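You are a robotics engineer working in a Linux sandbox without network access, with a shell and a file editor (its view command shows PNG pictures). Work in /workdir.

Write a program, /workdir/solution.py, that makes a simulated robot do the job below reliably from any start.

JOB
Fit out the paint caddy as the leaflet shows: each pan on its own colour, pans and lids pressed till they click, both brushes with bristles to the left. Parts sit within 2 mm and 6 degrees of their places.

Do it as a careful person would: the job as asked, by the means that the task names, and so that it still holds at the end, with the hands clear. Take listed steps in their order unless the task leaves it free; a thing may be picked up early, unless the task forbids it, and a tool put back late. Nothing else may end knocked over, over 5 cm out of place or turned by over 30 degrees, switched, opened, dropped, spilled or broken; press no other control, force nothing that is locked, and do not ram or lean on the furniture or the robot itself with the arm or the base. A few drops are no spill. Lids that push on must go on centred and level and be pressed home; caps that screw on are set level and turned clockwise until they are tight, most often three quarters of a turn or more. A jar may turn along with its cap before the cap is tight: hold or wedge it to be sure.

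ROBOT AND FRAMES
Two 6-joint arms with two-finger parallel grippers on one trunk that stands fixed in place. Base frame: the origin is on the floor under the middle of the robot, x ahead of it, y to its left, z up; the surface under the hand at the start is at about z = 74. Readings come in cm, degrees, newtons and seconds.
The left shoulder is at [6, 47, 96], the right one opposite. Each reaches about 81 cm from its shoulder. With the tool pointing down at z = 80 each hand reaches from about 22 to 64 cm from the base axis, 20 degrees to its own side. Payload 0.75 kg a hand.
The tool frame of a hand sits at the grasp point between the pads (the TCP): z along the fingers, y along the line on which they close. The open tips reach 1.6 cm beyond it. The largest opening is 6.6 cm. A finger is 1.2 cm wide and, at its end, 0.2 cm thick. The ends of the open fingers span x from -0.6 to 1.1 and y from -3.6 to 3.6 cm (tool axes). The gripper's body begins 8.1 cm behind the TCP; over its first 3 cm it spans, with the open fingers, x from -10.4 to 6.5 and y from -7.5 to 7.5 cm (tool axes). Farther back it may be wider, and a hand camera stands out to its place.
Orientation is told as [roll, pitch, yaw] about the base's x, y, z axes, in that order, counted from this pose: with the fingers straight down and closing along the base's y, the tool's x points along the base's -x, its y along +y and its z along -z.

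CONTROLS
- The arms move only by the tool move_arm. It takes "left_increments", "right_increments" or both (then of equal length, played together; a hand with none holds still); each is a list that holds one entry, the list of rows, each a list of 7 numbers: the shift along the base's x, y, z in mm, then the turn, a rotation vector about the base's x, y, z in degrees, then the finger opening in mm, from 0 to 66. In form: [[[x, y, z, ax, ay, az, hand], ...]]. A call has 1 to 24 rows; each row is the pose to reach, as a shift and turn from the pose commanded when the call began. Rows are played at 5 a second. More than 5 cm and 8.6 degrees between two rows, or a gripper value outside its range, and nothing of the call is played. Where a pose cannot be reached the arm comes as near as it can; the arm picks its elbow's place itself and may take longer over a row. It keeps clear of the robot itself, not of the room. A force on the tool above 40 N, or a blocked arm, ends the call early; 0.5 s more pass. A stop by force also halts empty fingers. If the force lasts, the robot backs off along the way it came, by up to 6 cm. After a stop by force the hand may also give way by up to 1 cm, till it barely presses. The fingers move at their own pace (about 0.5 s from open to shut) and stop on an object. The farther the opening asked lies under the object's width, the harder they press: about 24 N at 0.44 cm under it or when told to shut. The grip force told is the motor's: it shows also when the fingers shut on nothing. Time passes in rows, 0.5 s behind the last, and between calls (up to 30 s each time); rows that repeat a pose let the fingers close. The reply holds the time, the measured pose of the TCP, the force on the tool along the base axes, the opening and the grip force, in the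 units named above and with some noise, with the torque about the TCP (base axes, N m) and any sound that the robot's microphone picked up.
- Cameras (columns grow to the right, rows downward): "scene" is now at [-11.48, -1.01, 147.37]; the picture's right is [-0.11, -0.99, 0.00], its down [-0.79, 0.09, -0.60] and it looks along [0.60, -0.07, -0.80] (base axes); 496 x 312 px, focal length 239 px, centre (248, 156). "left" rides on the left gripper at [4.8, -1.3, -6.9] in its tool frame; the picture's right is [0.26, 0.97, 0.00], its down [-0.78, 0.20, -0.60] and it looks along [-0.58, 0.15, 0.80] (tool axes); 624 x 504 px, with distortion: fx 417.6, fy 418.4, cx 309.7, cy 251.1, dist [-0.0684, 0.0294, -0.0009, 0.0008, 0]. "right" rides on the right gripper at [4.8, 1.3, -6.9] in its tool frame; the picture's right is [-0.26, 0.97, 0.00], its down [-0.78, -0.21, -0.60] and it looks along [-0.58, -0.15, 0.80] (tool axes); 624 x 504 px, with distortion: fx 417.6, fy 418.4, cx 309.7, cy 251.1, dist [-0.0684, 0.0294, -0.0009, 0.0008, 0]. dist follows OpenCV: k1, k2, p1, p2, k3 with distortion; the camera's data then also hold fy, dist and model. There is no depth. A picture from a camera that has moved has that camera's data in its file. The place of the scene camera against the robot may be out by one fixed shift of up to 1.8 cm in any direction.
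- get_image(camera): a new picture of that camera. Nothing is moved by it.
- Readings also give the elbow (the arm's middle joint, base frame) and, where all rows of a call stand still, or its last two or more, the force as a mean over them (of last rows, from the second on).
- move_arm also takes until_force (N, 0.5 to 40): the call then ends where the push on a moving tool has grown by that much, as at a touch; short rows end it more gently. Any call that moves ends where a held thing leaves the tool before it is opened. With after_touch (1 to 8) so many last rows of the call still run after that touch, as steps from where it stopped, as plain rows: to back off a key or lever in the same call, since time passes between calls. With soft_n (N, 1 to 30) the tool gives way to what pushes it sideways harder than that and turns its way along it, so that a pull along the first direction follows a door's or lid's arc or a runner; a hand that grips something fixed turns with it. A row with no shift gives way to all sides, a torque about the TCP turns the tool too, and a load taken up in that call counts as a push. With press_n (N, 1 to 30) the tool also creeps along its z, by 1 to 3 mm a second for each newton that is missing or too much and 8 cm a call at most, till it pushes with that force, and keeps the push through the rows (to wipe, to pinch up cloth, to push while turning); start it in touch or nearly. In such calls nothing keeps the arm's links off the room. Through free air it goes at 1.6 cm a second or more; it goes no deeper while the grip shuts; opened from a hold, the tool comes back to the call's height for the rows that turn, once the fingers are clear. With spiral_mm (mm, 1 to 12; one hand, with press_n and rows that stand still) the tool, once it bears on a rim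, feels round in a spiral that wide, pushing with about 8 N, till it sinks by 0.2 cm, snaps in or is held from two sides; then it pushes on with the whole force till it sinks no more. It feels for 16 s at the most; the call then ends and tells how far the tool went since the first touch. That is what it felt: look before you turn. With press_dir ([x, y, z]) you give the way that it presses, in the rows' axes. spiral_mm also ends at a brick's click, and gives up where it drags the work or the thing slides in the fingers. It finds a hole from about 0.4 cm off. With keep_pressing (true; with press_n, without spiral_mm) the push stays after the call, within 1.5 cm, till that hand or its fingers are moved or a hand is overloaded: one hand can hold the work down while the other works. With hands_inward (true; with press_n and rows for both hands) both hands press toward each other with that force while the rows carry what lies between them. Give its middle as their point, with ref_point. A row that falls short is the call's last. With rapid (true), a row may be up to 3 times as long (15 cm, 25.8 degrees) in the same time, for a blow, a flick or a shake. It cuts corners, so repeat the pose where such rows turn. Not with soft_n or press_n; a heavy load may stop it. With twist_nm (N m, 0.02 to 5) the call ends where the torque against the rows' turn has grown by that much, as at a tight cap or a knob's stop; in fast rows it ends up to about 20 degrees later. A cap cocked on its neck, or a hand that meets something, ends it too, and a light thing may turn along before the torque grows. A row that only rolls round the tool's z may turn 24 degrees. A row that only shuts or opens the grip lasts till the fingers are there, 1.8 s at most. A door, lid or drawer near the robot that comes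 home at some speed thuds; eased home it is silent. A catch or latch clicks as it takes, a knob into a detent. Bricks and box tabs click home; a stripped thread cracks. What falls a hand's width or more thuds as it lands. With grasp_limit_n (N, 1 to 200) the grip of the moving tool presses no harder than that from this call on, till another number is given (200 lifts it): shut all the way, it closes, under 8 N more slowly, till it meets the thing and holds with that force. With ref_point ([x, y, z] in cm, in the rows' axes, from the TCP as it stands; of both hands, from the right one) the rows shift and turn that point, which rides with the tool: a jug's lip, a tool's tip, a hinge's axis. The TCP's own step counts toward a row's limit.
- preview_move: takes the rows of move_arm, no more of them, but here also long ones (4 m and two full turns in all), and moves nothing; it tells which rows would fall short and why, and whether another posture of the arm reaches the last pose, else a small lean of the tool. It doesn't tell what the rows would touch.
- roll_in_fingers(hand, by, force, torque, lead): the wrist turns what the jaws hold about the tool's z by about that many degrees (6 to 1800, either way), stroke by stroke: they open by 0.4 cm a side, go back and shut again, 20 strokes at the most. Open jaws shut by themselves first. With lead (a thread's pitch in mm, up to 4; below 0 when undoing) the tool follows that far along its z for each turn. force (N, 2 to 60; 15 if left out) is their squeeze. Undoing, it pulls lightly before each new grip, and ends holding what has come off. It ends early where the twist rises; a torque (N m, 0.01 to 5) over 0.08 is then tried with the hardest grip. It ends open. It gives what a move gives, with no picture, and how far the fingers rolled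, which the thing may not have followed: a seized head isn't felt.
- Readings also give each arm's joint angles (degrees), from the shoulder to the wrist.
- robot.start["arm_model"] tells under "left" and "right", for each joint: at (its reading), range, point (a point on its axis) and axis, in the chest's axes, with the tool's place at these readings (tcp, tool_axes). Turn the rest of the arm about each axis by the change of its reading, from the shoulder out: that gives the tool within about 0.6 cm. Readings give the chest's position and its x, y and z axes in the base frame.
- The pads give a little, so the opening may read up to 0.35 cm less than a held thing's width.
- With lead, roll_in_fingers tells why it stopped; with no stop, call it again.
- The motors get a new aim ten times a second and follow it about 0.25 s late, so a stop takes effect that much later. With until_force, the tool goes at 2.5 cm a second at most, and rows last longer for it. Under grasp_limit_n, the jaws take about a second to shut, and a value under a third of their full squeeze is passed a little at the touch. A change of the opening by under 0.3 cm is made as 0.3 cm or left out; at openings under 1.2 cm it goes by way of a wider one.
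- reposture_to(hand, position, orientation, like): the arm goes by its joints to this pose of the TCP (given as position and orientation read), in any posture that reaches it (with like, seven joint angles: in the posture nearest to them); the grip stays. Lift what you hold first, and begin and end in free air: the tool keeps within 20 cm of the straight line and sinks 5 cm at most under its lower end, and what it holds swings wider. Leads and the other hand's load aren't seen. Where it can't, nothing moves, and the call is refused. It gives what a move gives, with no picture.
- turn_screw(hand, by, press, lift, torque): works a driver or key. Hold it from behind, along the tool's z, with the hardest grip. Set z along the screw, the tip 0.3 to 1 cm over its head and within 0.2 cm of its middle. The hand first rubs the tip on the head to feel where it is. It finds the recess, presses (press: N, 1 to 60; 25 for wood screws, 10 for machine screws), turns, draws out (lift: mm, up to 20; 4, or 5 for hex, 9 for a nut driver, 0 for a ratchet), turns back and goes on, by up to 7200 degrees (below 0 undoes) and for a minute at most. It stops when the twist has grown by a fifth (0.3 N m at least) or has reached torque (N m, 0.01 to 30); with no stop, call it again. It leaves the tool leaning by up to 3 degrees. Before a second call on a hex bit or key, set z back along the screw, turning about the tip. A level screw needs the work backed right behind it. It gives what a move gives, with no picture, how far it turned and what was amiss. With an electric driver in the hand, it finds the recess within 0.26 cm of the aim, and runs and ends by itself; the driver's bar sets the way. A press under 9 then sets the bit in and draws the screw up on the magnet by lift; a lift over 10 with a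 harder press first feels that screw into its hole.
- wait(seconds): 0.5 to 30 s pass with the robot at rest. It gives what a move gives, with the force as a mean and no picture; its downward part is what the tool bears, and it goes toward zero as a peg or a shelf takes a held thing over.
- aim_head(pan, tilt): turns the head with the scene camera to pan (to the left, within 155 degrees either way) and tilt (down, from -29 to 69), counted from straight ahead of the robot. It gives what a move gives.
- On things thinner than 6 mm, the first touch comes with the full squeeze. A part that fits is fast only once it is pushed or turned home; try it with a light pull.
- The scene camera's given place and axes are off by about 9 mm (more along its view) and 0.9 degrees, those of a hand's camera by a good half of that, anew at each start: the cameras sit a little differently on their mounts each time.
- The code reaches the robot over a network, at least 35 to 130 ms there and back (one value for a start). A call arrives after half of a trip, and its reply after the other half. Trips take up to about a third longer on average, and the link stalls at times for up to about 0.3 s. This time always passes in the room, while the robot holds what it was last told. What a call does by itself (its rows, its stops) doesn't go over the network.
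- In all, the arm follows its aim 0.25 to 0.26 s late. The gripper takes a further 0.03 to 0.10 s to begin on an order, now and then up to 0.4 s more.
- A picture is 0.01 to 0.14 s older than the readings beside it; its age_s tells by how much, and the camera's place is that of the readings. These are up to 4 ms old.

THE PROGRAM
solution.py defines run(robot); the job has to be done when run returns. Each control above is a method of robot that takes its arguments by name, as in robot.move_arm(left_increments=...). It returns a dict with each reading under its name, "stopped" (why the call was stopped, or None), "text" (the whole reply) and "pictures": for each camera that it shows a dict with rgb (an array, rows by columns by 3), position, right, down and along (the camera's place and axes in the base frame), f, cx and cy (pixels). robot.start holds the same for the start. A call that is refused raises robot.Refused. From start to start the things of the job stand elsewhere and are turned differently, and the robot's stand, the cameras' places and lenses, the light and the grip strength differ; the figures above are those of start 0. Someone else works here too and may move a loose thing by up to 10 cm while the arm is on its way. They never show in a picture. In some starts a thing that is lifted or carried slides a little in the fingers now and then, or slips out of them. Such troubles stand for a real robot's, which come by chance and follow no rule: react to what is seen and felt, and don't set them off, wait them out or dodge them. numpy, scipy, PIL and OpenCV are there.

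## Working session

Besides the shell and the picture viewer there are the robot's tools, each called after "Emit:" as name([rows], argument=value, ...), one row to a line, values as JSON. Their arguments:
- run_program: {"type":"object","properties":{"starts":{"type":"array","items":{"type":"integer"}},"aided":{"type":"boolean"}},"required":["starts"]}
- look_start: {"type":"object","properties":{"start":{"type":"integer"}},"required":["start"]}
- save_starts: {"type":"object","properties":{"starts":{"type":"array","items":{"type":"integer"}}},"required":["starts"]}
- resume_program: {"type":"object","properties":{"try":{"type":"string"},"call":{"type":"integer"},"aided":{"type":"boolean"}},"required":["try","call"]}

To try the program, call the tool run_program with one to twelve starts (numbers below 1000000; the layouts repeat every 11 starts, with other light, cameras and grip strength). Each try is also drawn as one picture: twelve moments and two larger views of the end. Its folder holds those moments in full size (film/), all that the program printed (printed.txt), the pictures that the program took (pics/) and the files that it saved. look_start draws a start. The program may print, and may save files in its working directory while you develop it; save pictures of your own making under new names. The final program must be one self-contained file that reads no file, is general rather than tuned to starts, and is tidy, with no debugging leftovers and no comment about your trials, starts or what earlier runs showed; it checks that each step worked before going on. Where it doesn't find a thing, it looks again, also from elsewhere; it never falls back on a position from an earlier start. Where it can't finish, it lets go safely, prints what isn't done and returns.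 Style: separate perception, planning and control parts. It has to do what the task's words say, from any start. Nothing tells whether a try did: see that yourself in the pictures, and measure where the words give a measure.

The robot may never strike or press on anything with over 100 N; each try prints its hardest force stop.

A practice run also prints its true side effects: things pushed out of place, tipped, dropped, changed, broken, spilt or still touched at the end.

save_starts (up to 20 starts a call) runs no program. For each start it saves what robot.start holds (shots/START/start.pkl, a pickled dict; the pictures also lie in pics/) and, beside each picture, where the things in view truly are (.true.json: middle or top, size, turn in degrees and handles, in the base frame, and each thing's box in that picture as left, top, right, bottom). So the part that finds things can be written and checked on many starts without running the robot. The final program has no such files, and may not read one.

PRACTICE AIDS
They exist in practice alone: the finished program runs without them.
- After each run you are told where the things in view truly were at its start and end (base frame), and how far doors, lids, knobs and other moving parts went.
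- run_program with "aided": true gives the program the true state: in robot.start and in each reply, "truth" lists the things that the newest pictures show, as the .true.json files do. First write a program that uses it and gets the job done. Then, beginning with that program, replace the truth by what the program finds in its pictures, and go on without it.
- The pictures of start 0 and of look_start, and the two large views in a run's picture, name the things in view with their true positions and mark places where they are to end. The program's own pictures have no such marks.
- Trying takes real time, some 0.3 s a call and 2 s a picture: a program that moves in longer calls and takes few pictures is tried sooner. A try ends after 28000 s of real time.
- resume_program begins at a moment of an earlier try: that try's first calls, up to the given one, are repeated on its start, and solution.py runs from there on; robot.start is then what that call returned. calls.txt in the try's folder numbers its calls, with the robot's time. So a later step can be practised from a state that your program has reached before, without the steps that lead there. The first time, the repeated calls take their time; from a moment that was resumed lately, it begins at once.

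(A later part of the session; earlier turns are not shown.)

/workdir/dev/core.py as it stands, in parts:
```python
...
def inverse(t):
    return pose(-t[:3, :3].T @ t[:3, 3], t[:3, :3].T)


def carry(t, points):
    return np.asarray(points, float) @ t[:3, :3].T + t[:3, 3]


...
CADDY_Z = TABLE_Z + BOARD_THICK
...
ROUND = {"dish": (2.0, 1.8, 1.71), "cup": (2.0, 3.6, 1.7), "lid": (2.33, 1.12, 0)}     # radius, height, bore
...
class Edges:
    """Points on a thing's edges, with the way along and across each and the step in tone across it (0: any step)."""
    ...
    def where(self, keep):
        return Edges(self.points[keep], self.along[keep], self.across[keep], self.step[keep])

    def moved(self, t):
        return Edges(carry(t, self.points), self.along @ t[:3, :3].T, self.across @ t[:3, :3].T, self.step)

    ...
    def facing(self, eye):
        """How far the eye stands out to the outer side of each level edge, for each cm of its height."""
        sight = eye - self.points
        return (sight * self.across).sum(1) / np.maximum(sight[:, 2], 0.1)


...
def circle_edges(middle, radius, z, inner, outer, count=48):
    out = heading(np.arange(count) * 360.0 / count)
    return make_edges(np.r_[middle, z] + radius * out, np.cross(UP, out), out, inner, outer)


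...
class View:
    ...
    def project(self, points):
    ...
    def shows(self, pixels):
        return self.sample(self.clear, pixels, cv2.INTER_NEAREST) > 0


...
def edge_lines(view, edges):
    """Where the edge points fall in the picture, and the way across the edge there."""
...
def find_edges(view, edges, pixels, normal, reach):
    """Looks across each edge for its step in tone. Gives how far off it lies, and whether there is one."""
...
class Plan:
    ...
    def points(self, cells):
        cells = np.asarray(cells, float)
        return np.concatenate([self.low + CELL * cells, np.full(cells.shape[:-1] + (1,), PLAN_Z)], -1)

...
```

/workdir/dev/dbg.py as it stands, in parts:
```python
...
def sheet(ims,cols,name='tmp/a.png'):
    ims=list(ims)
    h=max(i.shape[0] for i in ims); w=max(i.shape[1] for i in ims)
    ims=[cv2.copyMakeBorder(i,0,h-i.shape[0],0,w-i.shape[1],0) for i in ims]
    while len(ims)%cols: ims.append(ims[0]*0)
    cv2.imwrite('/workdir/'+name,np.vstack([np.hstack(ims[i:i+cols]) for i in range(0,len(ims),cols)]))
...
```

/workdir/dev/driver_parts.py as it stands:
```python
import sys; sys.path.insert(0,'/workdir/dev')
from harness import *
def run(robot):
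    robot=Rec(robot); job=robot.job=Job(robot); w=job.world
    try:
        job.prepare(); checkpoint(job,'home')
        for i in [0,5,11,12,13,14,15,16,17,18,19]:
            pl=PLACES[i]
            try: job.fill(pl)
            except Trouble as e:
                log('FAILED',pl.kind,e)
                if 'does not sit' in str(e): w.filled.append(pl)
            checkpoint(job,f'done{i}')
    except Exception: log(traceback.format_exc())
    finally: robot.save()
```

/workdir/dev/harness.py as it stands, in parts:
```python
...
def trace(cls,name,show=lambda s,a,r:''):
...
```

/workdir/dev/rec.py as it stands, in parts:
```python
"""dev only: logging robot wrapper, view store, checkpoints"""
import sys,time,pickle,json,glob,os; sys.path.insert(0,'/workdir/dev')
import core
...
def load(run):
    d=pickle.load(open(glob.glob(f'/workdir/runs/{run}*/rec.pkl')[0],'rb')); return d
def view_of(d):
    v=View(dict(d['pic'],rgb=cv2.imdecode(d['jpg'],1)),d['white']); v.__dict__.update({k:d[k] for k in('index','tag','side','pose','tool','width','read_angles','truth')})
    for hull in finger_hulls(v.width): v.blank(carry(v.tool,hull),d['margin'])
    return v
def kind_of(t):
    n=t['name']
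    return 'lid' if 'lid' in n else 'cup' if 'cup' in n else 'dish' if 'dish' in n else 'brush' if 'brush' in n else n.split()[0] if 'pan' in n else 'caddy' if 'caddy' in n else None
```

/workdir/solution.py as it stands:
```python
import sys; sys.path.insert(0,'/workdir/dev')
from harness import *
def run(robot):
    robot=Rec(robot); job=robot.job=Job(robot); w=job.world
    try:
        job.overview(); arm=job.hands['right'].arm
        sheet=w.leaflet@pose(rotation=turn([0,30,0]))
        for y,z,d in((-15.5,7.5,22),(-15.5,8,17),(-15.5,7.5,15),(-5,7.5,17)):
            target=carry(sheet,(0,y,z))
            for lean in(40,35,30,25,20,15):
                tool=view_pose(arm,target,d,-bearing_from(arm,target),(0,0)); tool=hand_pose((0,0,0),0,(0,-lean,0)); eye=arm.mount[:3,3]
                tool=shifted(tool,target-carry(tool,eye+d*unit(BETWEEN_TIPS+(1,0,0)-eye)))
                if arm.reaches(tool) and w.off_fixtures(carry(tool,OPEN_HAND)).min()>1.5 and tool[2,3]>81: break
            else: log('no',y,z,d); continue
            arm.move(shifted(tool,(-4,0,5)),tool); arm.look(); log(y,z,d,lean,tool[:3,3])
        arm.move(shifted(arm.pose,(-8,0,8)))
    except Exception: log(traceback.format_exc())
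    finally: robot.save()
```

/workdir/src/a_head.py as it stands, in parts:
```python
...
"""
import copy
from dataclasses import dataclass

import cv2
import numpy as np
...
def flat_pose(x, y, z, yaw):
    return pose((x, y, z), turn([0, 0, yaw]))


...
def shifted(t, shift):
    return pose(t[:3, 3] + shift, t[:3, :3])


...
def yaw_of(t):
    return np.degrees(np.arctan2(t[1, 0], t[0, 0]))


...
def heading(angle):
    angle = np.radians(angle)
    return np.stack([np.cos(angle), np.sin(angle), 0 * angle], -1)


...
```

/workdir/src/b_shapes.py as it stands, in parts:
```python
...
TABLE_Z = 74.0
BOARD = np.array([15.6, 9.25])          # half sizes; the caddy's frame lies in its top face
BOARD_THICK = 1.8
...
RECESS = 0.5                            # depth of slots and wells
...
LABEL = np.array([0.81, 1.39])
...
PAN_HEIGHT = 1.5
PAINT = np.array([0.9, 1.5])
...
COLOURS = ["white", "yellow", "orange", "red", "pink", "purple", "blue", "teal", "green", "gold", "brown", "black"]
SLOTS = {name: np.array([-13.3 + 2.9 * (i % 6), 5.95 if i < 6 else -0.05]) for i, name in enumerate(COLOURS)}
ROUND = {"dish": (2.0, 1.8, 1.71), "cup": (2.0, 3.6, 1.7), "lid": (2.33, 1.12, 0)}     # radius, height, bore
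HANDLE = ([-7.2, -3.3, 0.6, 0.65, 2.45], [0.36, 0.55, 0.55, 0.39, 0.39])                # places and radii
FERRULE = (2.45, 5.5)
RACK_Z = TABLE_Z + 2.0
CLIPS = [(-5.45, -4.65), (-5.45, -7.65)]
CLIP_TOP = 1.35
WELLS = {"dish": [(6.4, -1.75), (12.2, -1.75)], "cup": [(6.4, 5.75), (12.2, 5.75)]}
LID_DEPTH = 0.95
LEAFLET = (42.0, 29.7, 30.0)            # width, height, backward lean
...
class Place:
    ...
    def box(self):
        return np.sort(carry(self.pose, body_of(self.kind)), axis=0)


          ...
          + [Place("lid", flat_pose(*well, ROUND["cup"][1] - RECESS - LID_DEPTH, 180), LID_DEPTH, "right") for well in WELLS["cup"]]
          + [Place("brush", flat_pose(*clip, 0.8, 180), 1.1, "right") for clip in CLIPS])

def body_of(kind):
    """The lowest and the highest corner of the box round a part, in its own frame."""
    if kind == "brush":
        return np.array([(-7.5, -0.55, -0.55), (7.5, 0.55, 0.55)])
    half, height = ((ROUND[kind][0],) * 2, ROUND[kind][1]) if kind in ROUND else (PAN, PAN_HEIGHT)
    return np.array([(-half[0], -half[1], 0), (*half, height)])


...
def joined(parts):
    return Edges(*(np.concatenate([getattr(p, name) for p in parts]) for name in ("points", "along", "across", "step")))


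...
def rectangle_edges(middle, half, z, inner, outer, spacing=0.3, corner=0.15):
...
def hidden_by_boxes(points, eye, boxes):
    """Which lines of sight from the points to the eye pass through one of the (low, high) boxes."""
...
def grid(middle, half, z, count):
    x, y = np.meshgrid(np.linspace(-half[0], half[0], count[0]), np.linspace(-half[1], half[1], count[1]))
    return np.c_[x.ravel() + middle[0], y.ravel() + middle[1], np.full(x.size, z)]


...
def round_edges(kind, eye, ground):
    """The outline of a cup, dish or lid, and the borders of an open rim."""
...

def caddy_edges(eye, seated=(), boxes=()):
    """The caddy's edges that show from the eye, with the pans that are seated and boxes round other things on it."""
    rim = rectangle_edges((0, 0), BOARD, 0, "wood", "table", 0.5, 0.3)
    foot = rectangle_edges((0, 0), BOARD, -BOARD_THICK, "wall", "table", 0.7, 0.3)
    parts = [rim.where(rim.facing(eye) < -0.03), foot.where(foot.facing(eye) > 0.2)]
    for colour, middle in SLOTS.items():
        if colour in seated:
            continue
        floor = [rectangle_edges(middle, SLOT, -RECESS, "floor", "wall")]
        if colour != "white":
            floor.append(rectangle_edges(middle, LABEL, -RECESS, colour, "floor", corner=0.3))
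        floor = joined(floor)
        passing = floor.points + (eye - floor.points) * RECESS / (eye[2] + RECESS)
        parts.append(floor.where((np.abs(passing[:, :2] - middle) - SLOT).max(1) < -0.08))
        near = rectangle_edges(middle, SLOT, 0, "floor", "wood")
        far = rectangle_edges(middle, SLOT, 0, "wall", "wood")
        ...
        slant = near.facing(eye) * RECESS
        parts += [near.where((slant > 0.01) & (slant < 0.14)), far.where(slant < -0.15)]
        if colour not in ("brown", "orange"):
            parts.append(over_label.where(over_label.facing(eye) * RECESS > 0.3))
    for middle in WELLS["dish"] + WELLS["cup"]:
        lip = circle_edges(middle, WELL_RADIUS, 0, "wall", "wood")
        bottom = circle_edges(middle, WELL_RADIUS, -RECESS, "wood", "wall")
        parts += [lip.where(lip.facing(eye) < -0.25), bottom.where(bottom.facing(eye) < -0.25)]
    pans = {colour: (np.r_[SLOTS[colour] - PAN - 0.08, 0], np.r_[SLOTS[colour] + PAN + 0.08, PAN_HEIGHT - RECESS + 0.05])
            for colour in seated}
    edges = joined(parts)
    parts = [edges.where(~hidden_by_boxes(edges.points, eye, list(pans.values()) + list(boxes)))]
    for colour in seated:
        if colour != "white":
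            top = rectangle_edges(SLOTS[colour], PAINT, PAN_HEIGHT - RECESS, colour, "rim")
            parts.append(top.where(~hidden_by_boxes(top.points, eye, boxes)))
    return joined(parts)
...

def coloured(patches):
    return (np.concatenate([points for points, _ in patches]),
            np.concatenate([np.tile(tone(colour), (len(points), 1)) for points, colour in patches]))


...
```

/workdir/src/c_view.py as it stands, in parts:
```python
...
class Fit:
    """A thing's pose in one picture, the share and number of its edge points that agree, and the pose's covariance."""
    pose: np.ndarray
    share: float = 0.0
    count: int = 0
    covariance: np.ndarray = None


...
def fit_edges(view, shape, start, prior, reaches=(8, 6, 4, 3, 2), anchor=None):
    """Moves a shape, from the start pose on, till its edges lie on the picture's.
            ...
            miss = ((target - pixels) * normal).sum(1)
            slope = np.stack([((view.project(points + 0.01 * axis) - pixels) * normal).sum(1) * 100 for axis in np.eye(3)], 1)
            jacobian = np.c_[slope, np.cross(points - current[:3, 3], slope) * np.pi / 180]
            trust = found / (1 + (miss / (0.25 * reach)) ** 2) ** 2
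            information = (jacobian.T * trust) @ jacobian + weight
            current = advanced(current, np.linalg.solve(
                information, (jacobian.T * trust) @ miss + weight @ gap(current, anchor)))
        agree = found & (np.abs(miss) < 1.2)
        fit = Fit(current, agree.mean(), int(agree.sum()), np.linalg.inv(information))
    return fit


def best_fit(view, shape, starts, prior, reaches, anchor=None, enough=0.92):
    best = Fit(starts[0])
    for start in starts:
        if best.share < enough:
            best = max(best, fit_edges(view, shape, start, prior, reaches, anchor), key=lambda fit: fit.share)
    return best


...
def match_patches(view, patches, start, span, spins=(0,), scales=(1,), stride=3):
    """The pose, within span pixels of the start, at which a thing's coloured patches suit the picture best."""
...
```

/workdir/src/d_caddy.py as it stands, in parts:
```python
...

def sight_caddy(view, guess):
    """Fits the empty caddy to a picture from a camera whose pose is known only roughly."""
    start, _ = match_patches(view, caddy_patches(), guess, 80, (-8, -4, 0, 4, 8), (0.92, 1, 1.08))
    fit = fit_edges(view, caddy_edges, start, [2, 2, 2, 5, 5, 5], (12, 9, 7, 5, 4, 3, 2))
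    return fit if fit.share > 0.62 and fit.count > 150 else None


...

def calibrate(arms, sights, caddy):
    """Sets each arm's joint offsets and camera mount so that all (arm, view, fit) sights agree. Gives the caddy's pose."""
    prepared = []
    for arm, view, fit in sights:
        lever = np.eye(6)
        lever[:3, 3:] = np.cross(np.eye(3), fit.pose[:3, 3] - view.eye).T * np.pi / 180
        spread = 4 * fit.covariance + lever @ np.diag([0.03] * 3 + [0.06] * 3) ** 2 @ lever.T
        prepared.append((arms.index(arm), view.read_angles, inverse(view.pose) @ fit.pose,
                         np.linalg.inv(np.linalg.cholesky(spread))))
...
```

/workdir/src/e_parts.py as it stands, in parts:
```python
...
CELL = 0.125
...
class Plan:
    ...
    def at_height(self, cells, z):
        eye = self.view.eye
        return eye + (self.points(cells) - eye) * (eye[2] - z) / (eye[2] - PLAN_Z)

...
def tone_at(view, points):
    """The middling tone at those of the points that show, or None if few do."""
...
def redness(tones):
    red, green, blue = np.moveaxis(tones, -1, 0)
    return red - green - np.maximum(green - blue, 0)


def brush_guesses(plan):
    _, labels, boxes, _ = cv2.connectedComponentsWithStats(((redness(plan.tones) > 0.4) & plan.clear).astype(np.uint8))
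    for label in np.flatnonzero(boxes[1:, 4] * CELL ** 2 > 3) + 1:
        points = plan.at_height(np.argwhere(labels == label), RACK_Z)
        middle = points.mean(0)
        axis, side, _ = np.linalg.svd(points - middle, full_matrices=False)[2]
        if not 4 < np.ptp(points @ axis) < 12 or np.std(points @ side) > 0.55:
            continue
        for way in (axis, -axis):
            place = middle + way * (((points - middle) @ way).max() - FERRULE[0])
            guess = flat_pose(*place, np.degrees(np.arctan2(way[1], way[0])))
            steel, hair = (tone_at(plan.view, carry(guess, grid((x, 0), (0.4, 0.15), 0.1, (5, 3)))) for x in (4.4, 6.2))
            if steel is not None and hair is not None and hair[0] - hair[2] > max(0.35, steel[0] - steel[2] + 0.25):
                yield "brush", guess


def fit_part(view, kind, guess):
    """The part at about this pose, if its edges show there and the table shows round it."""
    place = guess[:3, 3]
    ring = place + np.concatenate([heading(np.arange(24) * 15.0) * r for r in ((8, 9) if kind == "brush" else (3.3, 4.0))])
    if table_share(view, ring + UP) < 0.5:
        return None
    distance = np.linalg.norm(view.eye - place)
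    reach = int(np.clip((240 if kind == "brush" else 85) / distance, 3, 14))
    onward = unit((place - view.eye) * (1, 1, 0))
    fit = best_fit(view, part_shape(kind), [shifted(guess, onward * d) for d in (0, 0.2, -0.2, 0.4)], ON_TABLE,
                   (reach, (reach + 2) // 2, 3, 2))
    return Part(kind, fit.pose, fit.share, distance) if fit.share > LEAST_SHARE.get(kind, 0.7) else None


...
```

View /workdir/tmp/a.png

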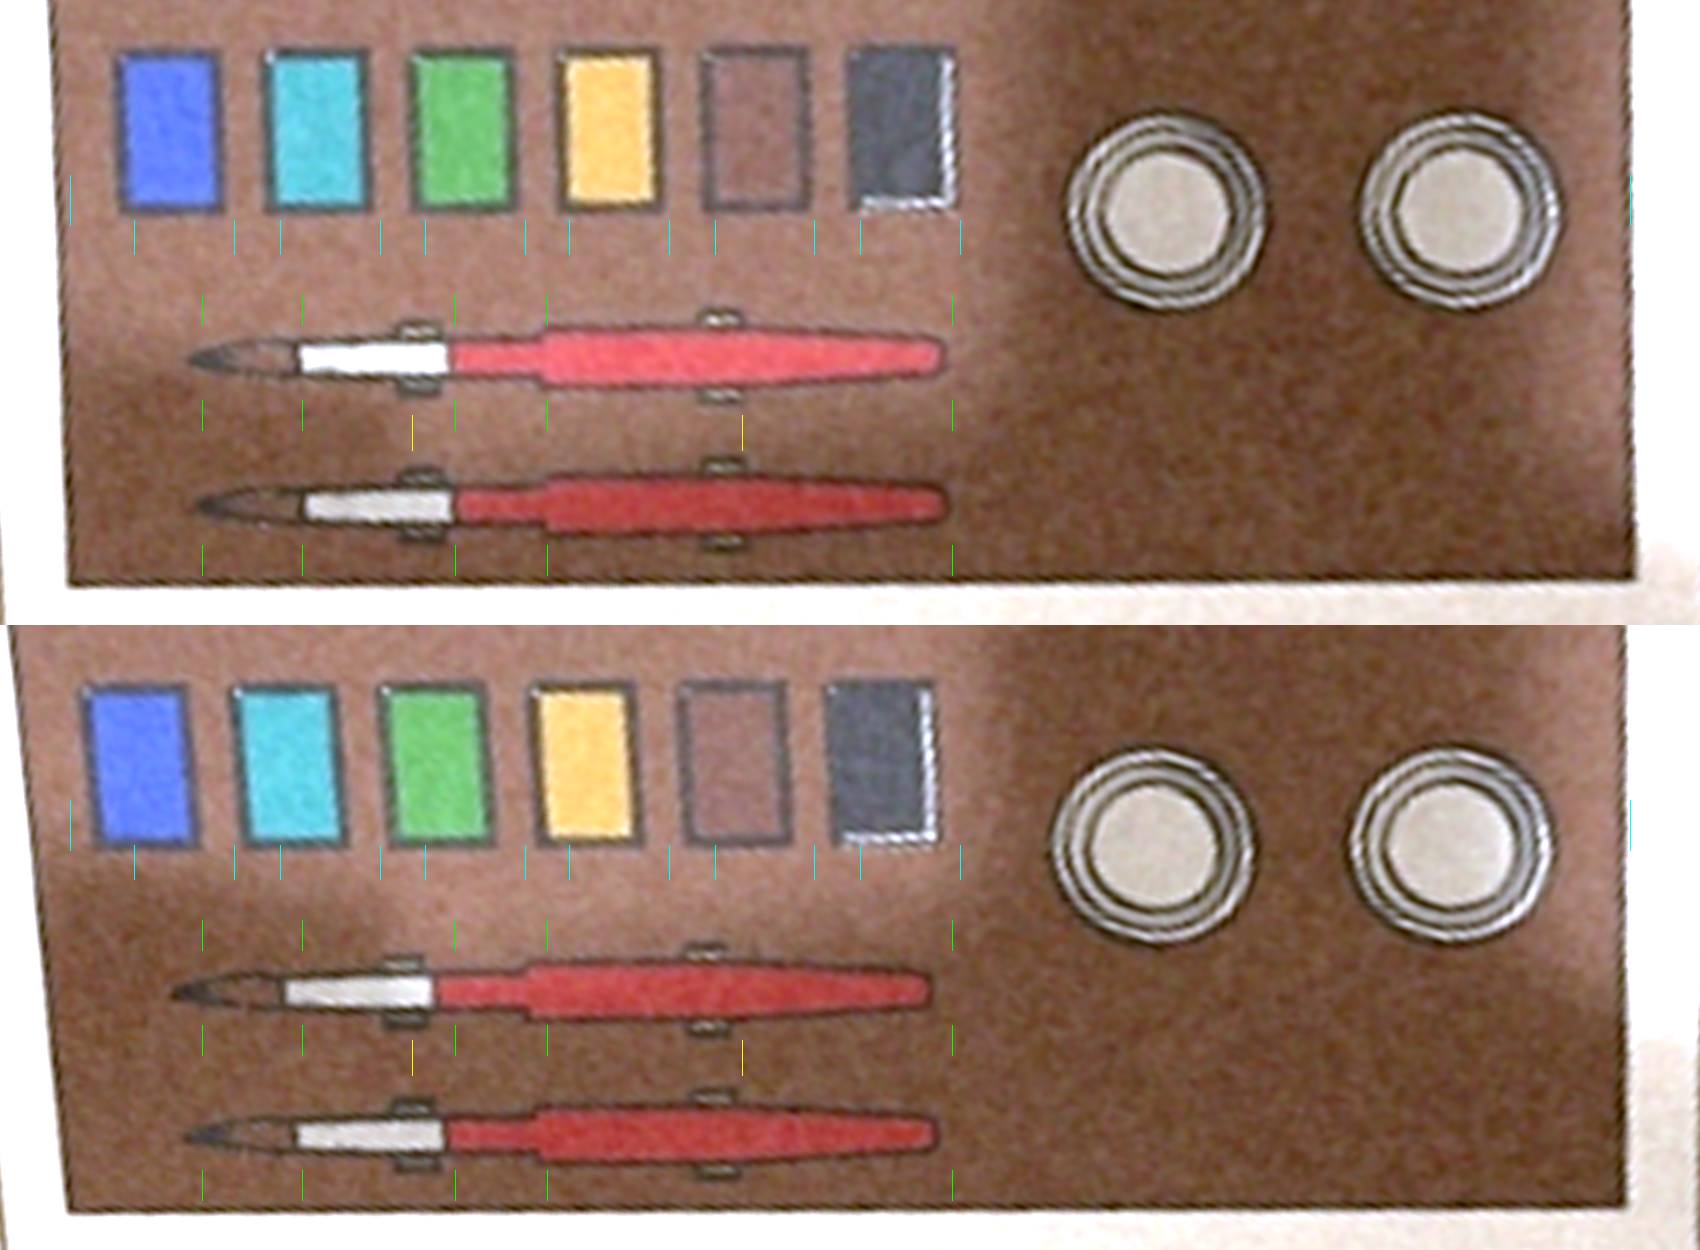

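```bash
cd /workdir && cp dev/driver_parts.py solution.py && cat > tmp/w9.py <<'E'
import sys,re; sys.path.insert(0,'dev')
from rec import *; from dbg import *
import core
data={k:[] for k in ROUND}
for s in (0,1,5,7,9):
    run=f'022_start{s}'; d=load(run)
    for i in range(12,18):
        n,job=pickle.load(open(f'runs/{run}/ck_done{i}.pkl','rb')); w=job.world
        vs=[v for v in d['views'] if v['index']==n and v['tag']=='sits']
        if not vs: continue
        vw=view_of(vs[0]); 
        if abs(w.caddy[2,3]-CADDY_Z)>0.15: continue
        for pl in w.filled:
            if pl.kind in ROUND and not(pl.kind=='cup' and i>=16): data[pl.kind].append((vw,w.caddy@pl.pose,pl))
def circ(vw,T,r,z,inner,outer,sel,sgn=1):
    e=circle_edges((0,0),r,z,inner,outer,90); f=e.facing(carry(inverse(T),vw.eye)); e=e.where(sel(f))
    e=Edges(e.points,e.along,e.across*sgn,e.step).moved(T); px,n=edge_lines(vw,e); 
    if not len(px): return None
    off,ok=find_edges(vw,e,px,n,5); ok&=vw.shows(px)
    return e.points[ok],n[ok],px[ok]+off[ok,None]*n[ok]
for kind,groups in (('dish',[('outer far',2.0,1.8,'dish',None,lambda f:f<0,1),('outer near',2.0,1.8,'dish','side',lambda f:f>0.05,1),('bore',1.71,1.8,'dish','side',lambda f:f>-9,-1)]),
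                    ('cup',[('outer',2.0,3.6,'cup',None,lambda f:f>-9,1),('bore',1.7,3.6,'cup',None,lambda f:f>-9,-1)]),
                    ('lid',[('top',2.33,1.12,'lid',None,lambda f:f<0,1),('foot',2.33,0,'lid',None,lambda f:f>0.05,1)])):
    for name,r,z,a,b,sel,sg in groups:
        obs=[(vw,T,circ(vw,T,r,z,a,b,sel,sg)) for vw,T,pl in data[kind]]; obs=[o for o in obs if o[2] is not None and len(o[2][0])]
        def miss(x):
            out=[]
            for vw,T,(P,n,t) in obs:
                L=carry(inverse(T),P); L[:,:2]*=x[0]/r; L[:,2]=x[1]; out.append(((vw.project(carry(T,L))-t)*n).sum(1))
            return np.concatenate(out)
        f=least_squares(miss,[r,z],loss='cauchy'); print(kind,name,len(obs),f.x.round(3),np.median(np.abs(f.fun)).round(2),np.median(np.abs(miss([r,z]))).round(2))
E
python tmp/w9.py
```

```text
dish outer far 27 [1.96 1.78] 0.86 1.31
dish outer near 28 [2.01 1.86] 0.92 0.94
dish bore 26 [1.69 1.76] 0.94 1.14
cup outer 13 [1.98 3.56] 0.92 1.03
cup bore 13 [1.7  3.57] 0.94 0.96
lid top 11 [2.33 1.22] 0.44 0.83
lid foot 11 [2.34 0.2 ] 0.57 0.99
```

```bash
cd /workdir && cat > tmp/w10.py <<'E'
import sys,re; sys.path.insert(0,'dev')
from rec import *
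for s,kind in ((1,'black'),(5,'purple'),(9,'blue'),(0,'lid')):
    run=f'022_start{s}'; d=load(run); tr=open(f'runs/{run}/trace.txt').read()
    n=int(re.search(r'\[(\d+)\] take TROUBLE',tr)[1]); side='right' if kind=='lid' else 'left'
    print(run,[l for l in tr.split('\n') if 'close_look' in l and kind in l][:4])
    for k,name,kw,o,_ in d['log']:
        if n-7<=k<=n+2: print('  ',k,name,o.get(side+'_position'),o.get(side+'_grip_width'),[t['centre'] for t in o.get('truth',[]) if kind_of(t)==kind])
E
python tmp/w10.py
```

```text
022_start1 ['[76] close_look black(40.6,19.9) s1.00 d20 -> black(40.6,19.9) s1.00 d18', '[86] close_look black(40.6,19.9) s1.00 d18 -> None', '[133] close_look black(39.9,26.9) s1.00 d21 -> black(39.9,26.9) s1.00 d19']
   75 move_arm [40.78, 20.16, 84.11] 6.6 []
   76 get_image None None []
   77 move_arm [40.68, 20.16, 78.0] 3.6 []
   78 move_arm [40.65, 20.26, 76.2] 3.6 []
   79 move_arm [40.84, 20.2, 76.13] 3.6 []
   80 move_arm [40.83, 20.2, 76.12] 0.98 []
   81 move_arm [40.83, 20.2, 76.12] 3.58 []
   82 move_arm [41.0, 20.12, 84.17] 3.58 []
   83 move_arm [40.99, 20.14, 84.42] 6.58 []
   84 get_image None None []
022_start5 ['[73] close_look purple(27.5,7.6) s1.00 d51 -> purple(27.6,7.8) s1.00 d18', '[82] close_look purple(27.6,7.8) s1.00 d18 -> None', '[93] close_look purple(28.0,-0.9) s1.00 d26 -> purple(28.0,-0.8) s1.00 d18', '[173] close_look purple(27.0,24.0) s1.00 d60 -> purple(27.0,23.9) s1.00 d18']
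   71 move_arm [32.98, 26.79, 84.3] 3.6 [[27.7, 7.7, 74.8]]
   72 move_arm [27.76, 7.76, 84.57] 6.6 [[27.7, 7.7, 74.8]]
   73 get_image None None [[27.7, 7.7, 74.8]]
   74 move_arm [28.06, 7.88, 78.37] 3.6 [[28.1, -0.9, 74.8]]
   75 move_arm [28.13, 7.87, 76.48] 3.6 [[28.1, -0.9, 74.8]]
   76 move_arm [28.09, 7.97, 76.33] 0.99 [[28.1, -0.9, 74.8]]
   77 move_arm [28.04, 7.96, 76.31] 3.6 [[28.1, -0.9, 74.8]]
   78 move_arm [27.97, 7.99, 84.16] 3.6 [[28.1, -0.9, 74.8]]
   79 move_arm [28.01, 7.93, 84.45] 6.6 [[28.1, -0.9, 74.8]]
   80 get_image None None [[28.1, -0.9, 74.8]]
022_start9 ['[69] close_look blue(40.8,16.8) s1.00 d43 -> blue(40.8,16.9) s1.00 d18', '[80] close_look blue(40.8,16.9) s1.00 d18 -> None', '[82] close_look blue(44.4,22.6) s1.00 d23 -> blue(44.5,22.6) s1.00 d18']
   69 get_image None None [[40.2, 16.8, 74.8]]
   70 move_arm [40.5, 17.36, 78.35] 4.79 [[43.8, 22.6, 74.8]]
   71 move_arm [40.41, 17.56, 76.21] 4.79 [[43.8, 22.6, 74.8]]
   72 move_arm [40.75, 17.3, 76.24] 4.79 [[43.8, 22.6, 74.8]]
   73 move_arm [40.7, 17.34, 76.25] 4.79 [[43.8, 22.6, 74.8]]
   74 move_arm [40.73, 17.34, 76.28] 2.21 [[43.8, 22.6, 74.8]]
   75 move_arm [40.76, 17.36, 76.33] 4.79 [[43.8, 22.6, 74.8]]
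   76 move_arm [40.7, 17.38, 84.42] 4.79 [[43.8, 22.6, 74.8]]
   77 move_arm [40.64, 17.24, 84.59] 6.6 [[43.8, 22.6, 74.8]]
   78 get_image None None [[43.8, 22.6, 74.8]]
022_start0 ['[214] close_look lid(29.6,-32.7) s1.00 d41 -> lid(29.6,-32.7) s0.92 d22', '[224] close_look lid(29.6,-32.7) s0.92 d22 -> None', '[226] close_look lid(57.0,-34.0) s0.86 d24 -> lid(56.9,-34.0) s0.98 d18', '[257] close_look lid(29.4,-24.6) s0.82 d46 -> lid(29.3,-24.4) s0.86 d22']
   213 move_arm [27.05, -28.11, 86.33] 6.59 []
   214 get_image None None []
   215 move_arm [30.07, -32.41, 83.78] 6.59 []
   216 move_arm [29.86, -32.42, 77.22] 6.3 []
   217 move_arm [29.95, -32.36, 75.89] 6.3 []
   218 move_arm [29.87, -32.24, 75.84] 3.7 []
   219 move_arm [29.91, -32.33, 75.83] 6.3 []
   220 move_arm [30.02, -32.25, 83.98] 6.3 []
   221 move_arm [30.02, -32.38, 83.74] 6.59 []
   222 get_image None None []
```

```bash
cd /workdir && cat > dev/ed.py <<'E'
def sub(path,old,new,count=1):
    path='/workdir/'+path; s=open(path).read(); assert old in s,(path,old); open(path,'w').write(s.replace(old,new,count))
def between(path,start,end,new):
    path='/workdir/'+path; s=open(path).read(); a=s.index(start); b=len(s) if end is None else s.index(end,a); open(path,'w').write(s[:a]+new+s[b:])
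E
python - <<'E'
import sys; sys.path.insert(0,'/workdir/dev')
from ed import *
B='src/b_shapes.py'
sub(B,'ROUND = {"dish": (2.0, 1.8, 1.71), "cup": (2.0, 3.6, 1.7), "lid": (2.33, 1.12, 0)}     #','ROUND = {"dish": (1.97, 1.78, 1.69), "cup": (1.99, 3.58, 1.7), "lid": (2.33, 1.1, 0)}   #')
sub(B,'''RACK_Z = TABLE_Z + 2.0
CLIPS = [(-5.45, -4.65), (-5.45, -7.65)]''','''BRUSH_LEVELS = (TABLE_Z + 2.0, TABLE_Z + 0.58)                                          # on the rack, on the table
CLIPS = [(-5.5, -4.65), (-5.5, -7.65)]''')
sub(B,'LID_DEPTH = 0.95','LID_DEPTH = 0.8')
sub(B,'flat_pose(*clip, 0.8, 180), 1.1, "right")','flat_pose(*clip, 1.1, 180), 0.8, "right")')
sub(B,'''        return np.sort(carry(self.pose, body_of(self.kind)), axis=0)''','''        return np.sort(carry(self.pose, body_of(self.kind)), axis=0) + [[-0.08], [0.08]]''')
sub(B,'''def caddy_edges(eye, seated=(), boxes=()):
    """The caddy's edges that show from the eye, with the pans that are seated and boxes round other things on it."""''','''def landmark_edges(place, eye):
    """The edges of a seated part that tell where the caddy is."""
    if place.kind in ("dish", "lid"):
        edges = round_edges(place.kind, carry(inverse(place.pose), eye), None)
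        return [edges.where(edges.points[:, 2] == ROUND[place.kind][1]).moved(place.pose)]
    if place.kind in COLOURS[1:]:
        return [rectangle_edges((0, 0), PAINT, PAN_HEIGHT, place.kind, "rim").moved(place.pose)]
    return []


def caddy_edges(eye, filled=()):
    """The caddy's edges that show from the eye, with parts in these places."""''')
sub(B,'foot.where(foot.facing(eye) > 0.2)]','foot.where(foot.facing(eye) > 0.1)]')
sub(B,'        if colour in seated:\n','        if any(place.kind == colour for place in filled):\n')
between(B,'    pans = {colour: (np.r_','def coloured(','''    owned = [(None, joined(parts))] + [(place, edges) for place in filled for edges in landmark_edges(place, eye)]
    return joined([edges.where(~hidden_by_boxes(edges.points, eye, [place.box for place in filled if place is not owner]))
                   for owner, edges in owned])


def caddy_patches(filled=()):
    """Points inside the caddy's coloured areas and round it, and their tones."""
    seated = [place.kind for place in filled]
    patches = [(grid(SLOTS[c], LABEL * 0.6, PAN_HEIGHT - RECESS if c in seated else -RECESS, (3, 4)), c) for c in COLOURS]
    patches += [(grid((-6, y), (8.5, 0), 0, (20, 1)), "wood") for y in (2.95, -3.0)]
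    patches += [(grid((9.3, 0), (5.5, 8), 0, (6, 8)), "wood"),
                (rectangle_edges((0, 0), BOARD - 0.5, 0, "wood", "wood", 1.0).points, "wood"),
                (rectangle_edges((0, 0), BOARD + 1.0, -BOARD_THICK / 2, "wood", "wood", 1.0).points, "table")]
    return coloured(patches)


''')
C='src/c_view.py'
sub(C,'''    """A thing's pose in one picture, the share and number of its edge points that agree, and the pose's covariance."""''','''    """A thing's pose in one picture, the share that agrees of its edge points that show, their number, and the pose's covariance."""''')
sub(C,'fit = Fit(current, agree.mean(), int(agree.sum()), np.linalg.inv(information))','fit = Fit(current, agree.mean(), len(agree), np.linalg.inv(information))')
D='src/d_caddy.py'
between(D,'def sight_caddy','def calibrate','''def sight_caddy(view, guess, filled=()):
    """Fits the caddy to a picture from a camera whose pose is known only roughly."""
    start, _ = match_patches(view, caddy_patches(filled), guess, 80, (-8, -4, 0, 4, 8), (0.92, 1, 1.08))
    fit = fit_edges(view, lambda eye: caddy_edges(eye, filled), start, [2, 2, 2, 5, 5, 5], (12, 9, 7, 5, 4, 3, 2))
    return fit if fit.share > 0.62 and fit.share * fit.count > 150 else None


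def track_caddy(view, caddy, filled):
    """Fits the caddy, with parts in these places, where it has moved but little."""
    starts = [caddy] + [shifted(caddy, step * way) for step in (0.3, 0.7) for way in heading(np.arange(6) * 60.0 + 100 * step)]
    return best_fit(view, lambda eye: caddy_edges(eye, filled), starts, [0.3, 0.3, 0.06, 0.2, 0.2, 0.7],
                    (12, 8, 5, 4, 3, 2), levelled(caddy), enough=0.75)


def levelled(caddy):
    return flat_pose(*caddy[:2, 3], CADDY_Z, yaw_of(caddy))


''')
E_='src/e_parts.py'
between(E_,'def brush_guesses','def fit_part','''def brush_guesses(plan):
    _, labels, boxes, _ = cv2.connectedComponentsWithStats(((redness(plan.tones) > 0.4) & plan.clear).astype(np.uint8))
    for label, level in itertools.product(np.flatnonzero(boxes[1:, 4] * CELL ** 2 > 3) + 1, BRUSH_LEVELS):
        points = plan.at_height(np.argwhere(labels == label), level)
        middle = points.mean(0)
        axis, side, _ = np.linalg.svd(points - middle, full_matrices=False)[2]
        if not 4 < np.ptp(points @ axis) < 12 or np.std(points @ side) > 0.55:
            continue
        for way in (axis, -axis):
            place = middle + way * (((points - middle) @ way).max() - FERRULE[0])
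            guess = flat_pose(*place, np.degrees(np.arctan2(way[1], way[0])))
            steel, hair = (tone_at(plan.view, carry(guess, grid((x, 0), (0.4, 0.15), 0.1, (5, 3)))) for x in (4.4, 6.2))
            if steel is None or hair is None or hair[0] - hair[2] < max(0.35, steel[0] - steel[2] + 0.25):
                continue
            if on_rack(plan.view, guess) == (level == BRUSH_LEVELS[0]):
                yield "brush", guess


''')
sub('src/a_head.py','import copy\nfrom dataclasses import dataclass\n','import copy\nimport itertools\nfrom dataclasses import dataclass, replace\n')
E
cat > tmp/w11.py <<'E'
import sys,re; sys.path.insert(0,'dev')
from rec import *; from dbg import *
ims=[]
for s in (0,1,5,7,9):
    run=f'022_start{s}'; d=load(run); tr=open(f'runs/{run}/trace.txt').read()
    for m in list(re.finditer(r'\[(\d+)\] close_look brush.* -> brush\(([-\d.]+),([-\d.]+)\)',tr))[:2 if s in(0,1,9) else 1]:
        vw=view_of([v for v in d['views'] if v['index']==int(m[1])][0])
        ims.append(cv2.resize(np.clip(vw.rgb,0,255).astype(np.uint8)[:,:,::-1],None,fx=.7,fy=.7,interpolation=cv2.INTER_AREA))
sheet(ims,4)
E
python tmp/w11.py
```

```text
(no output)
```

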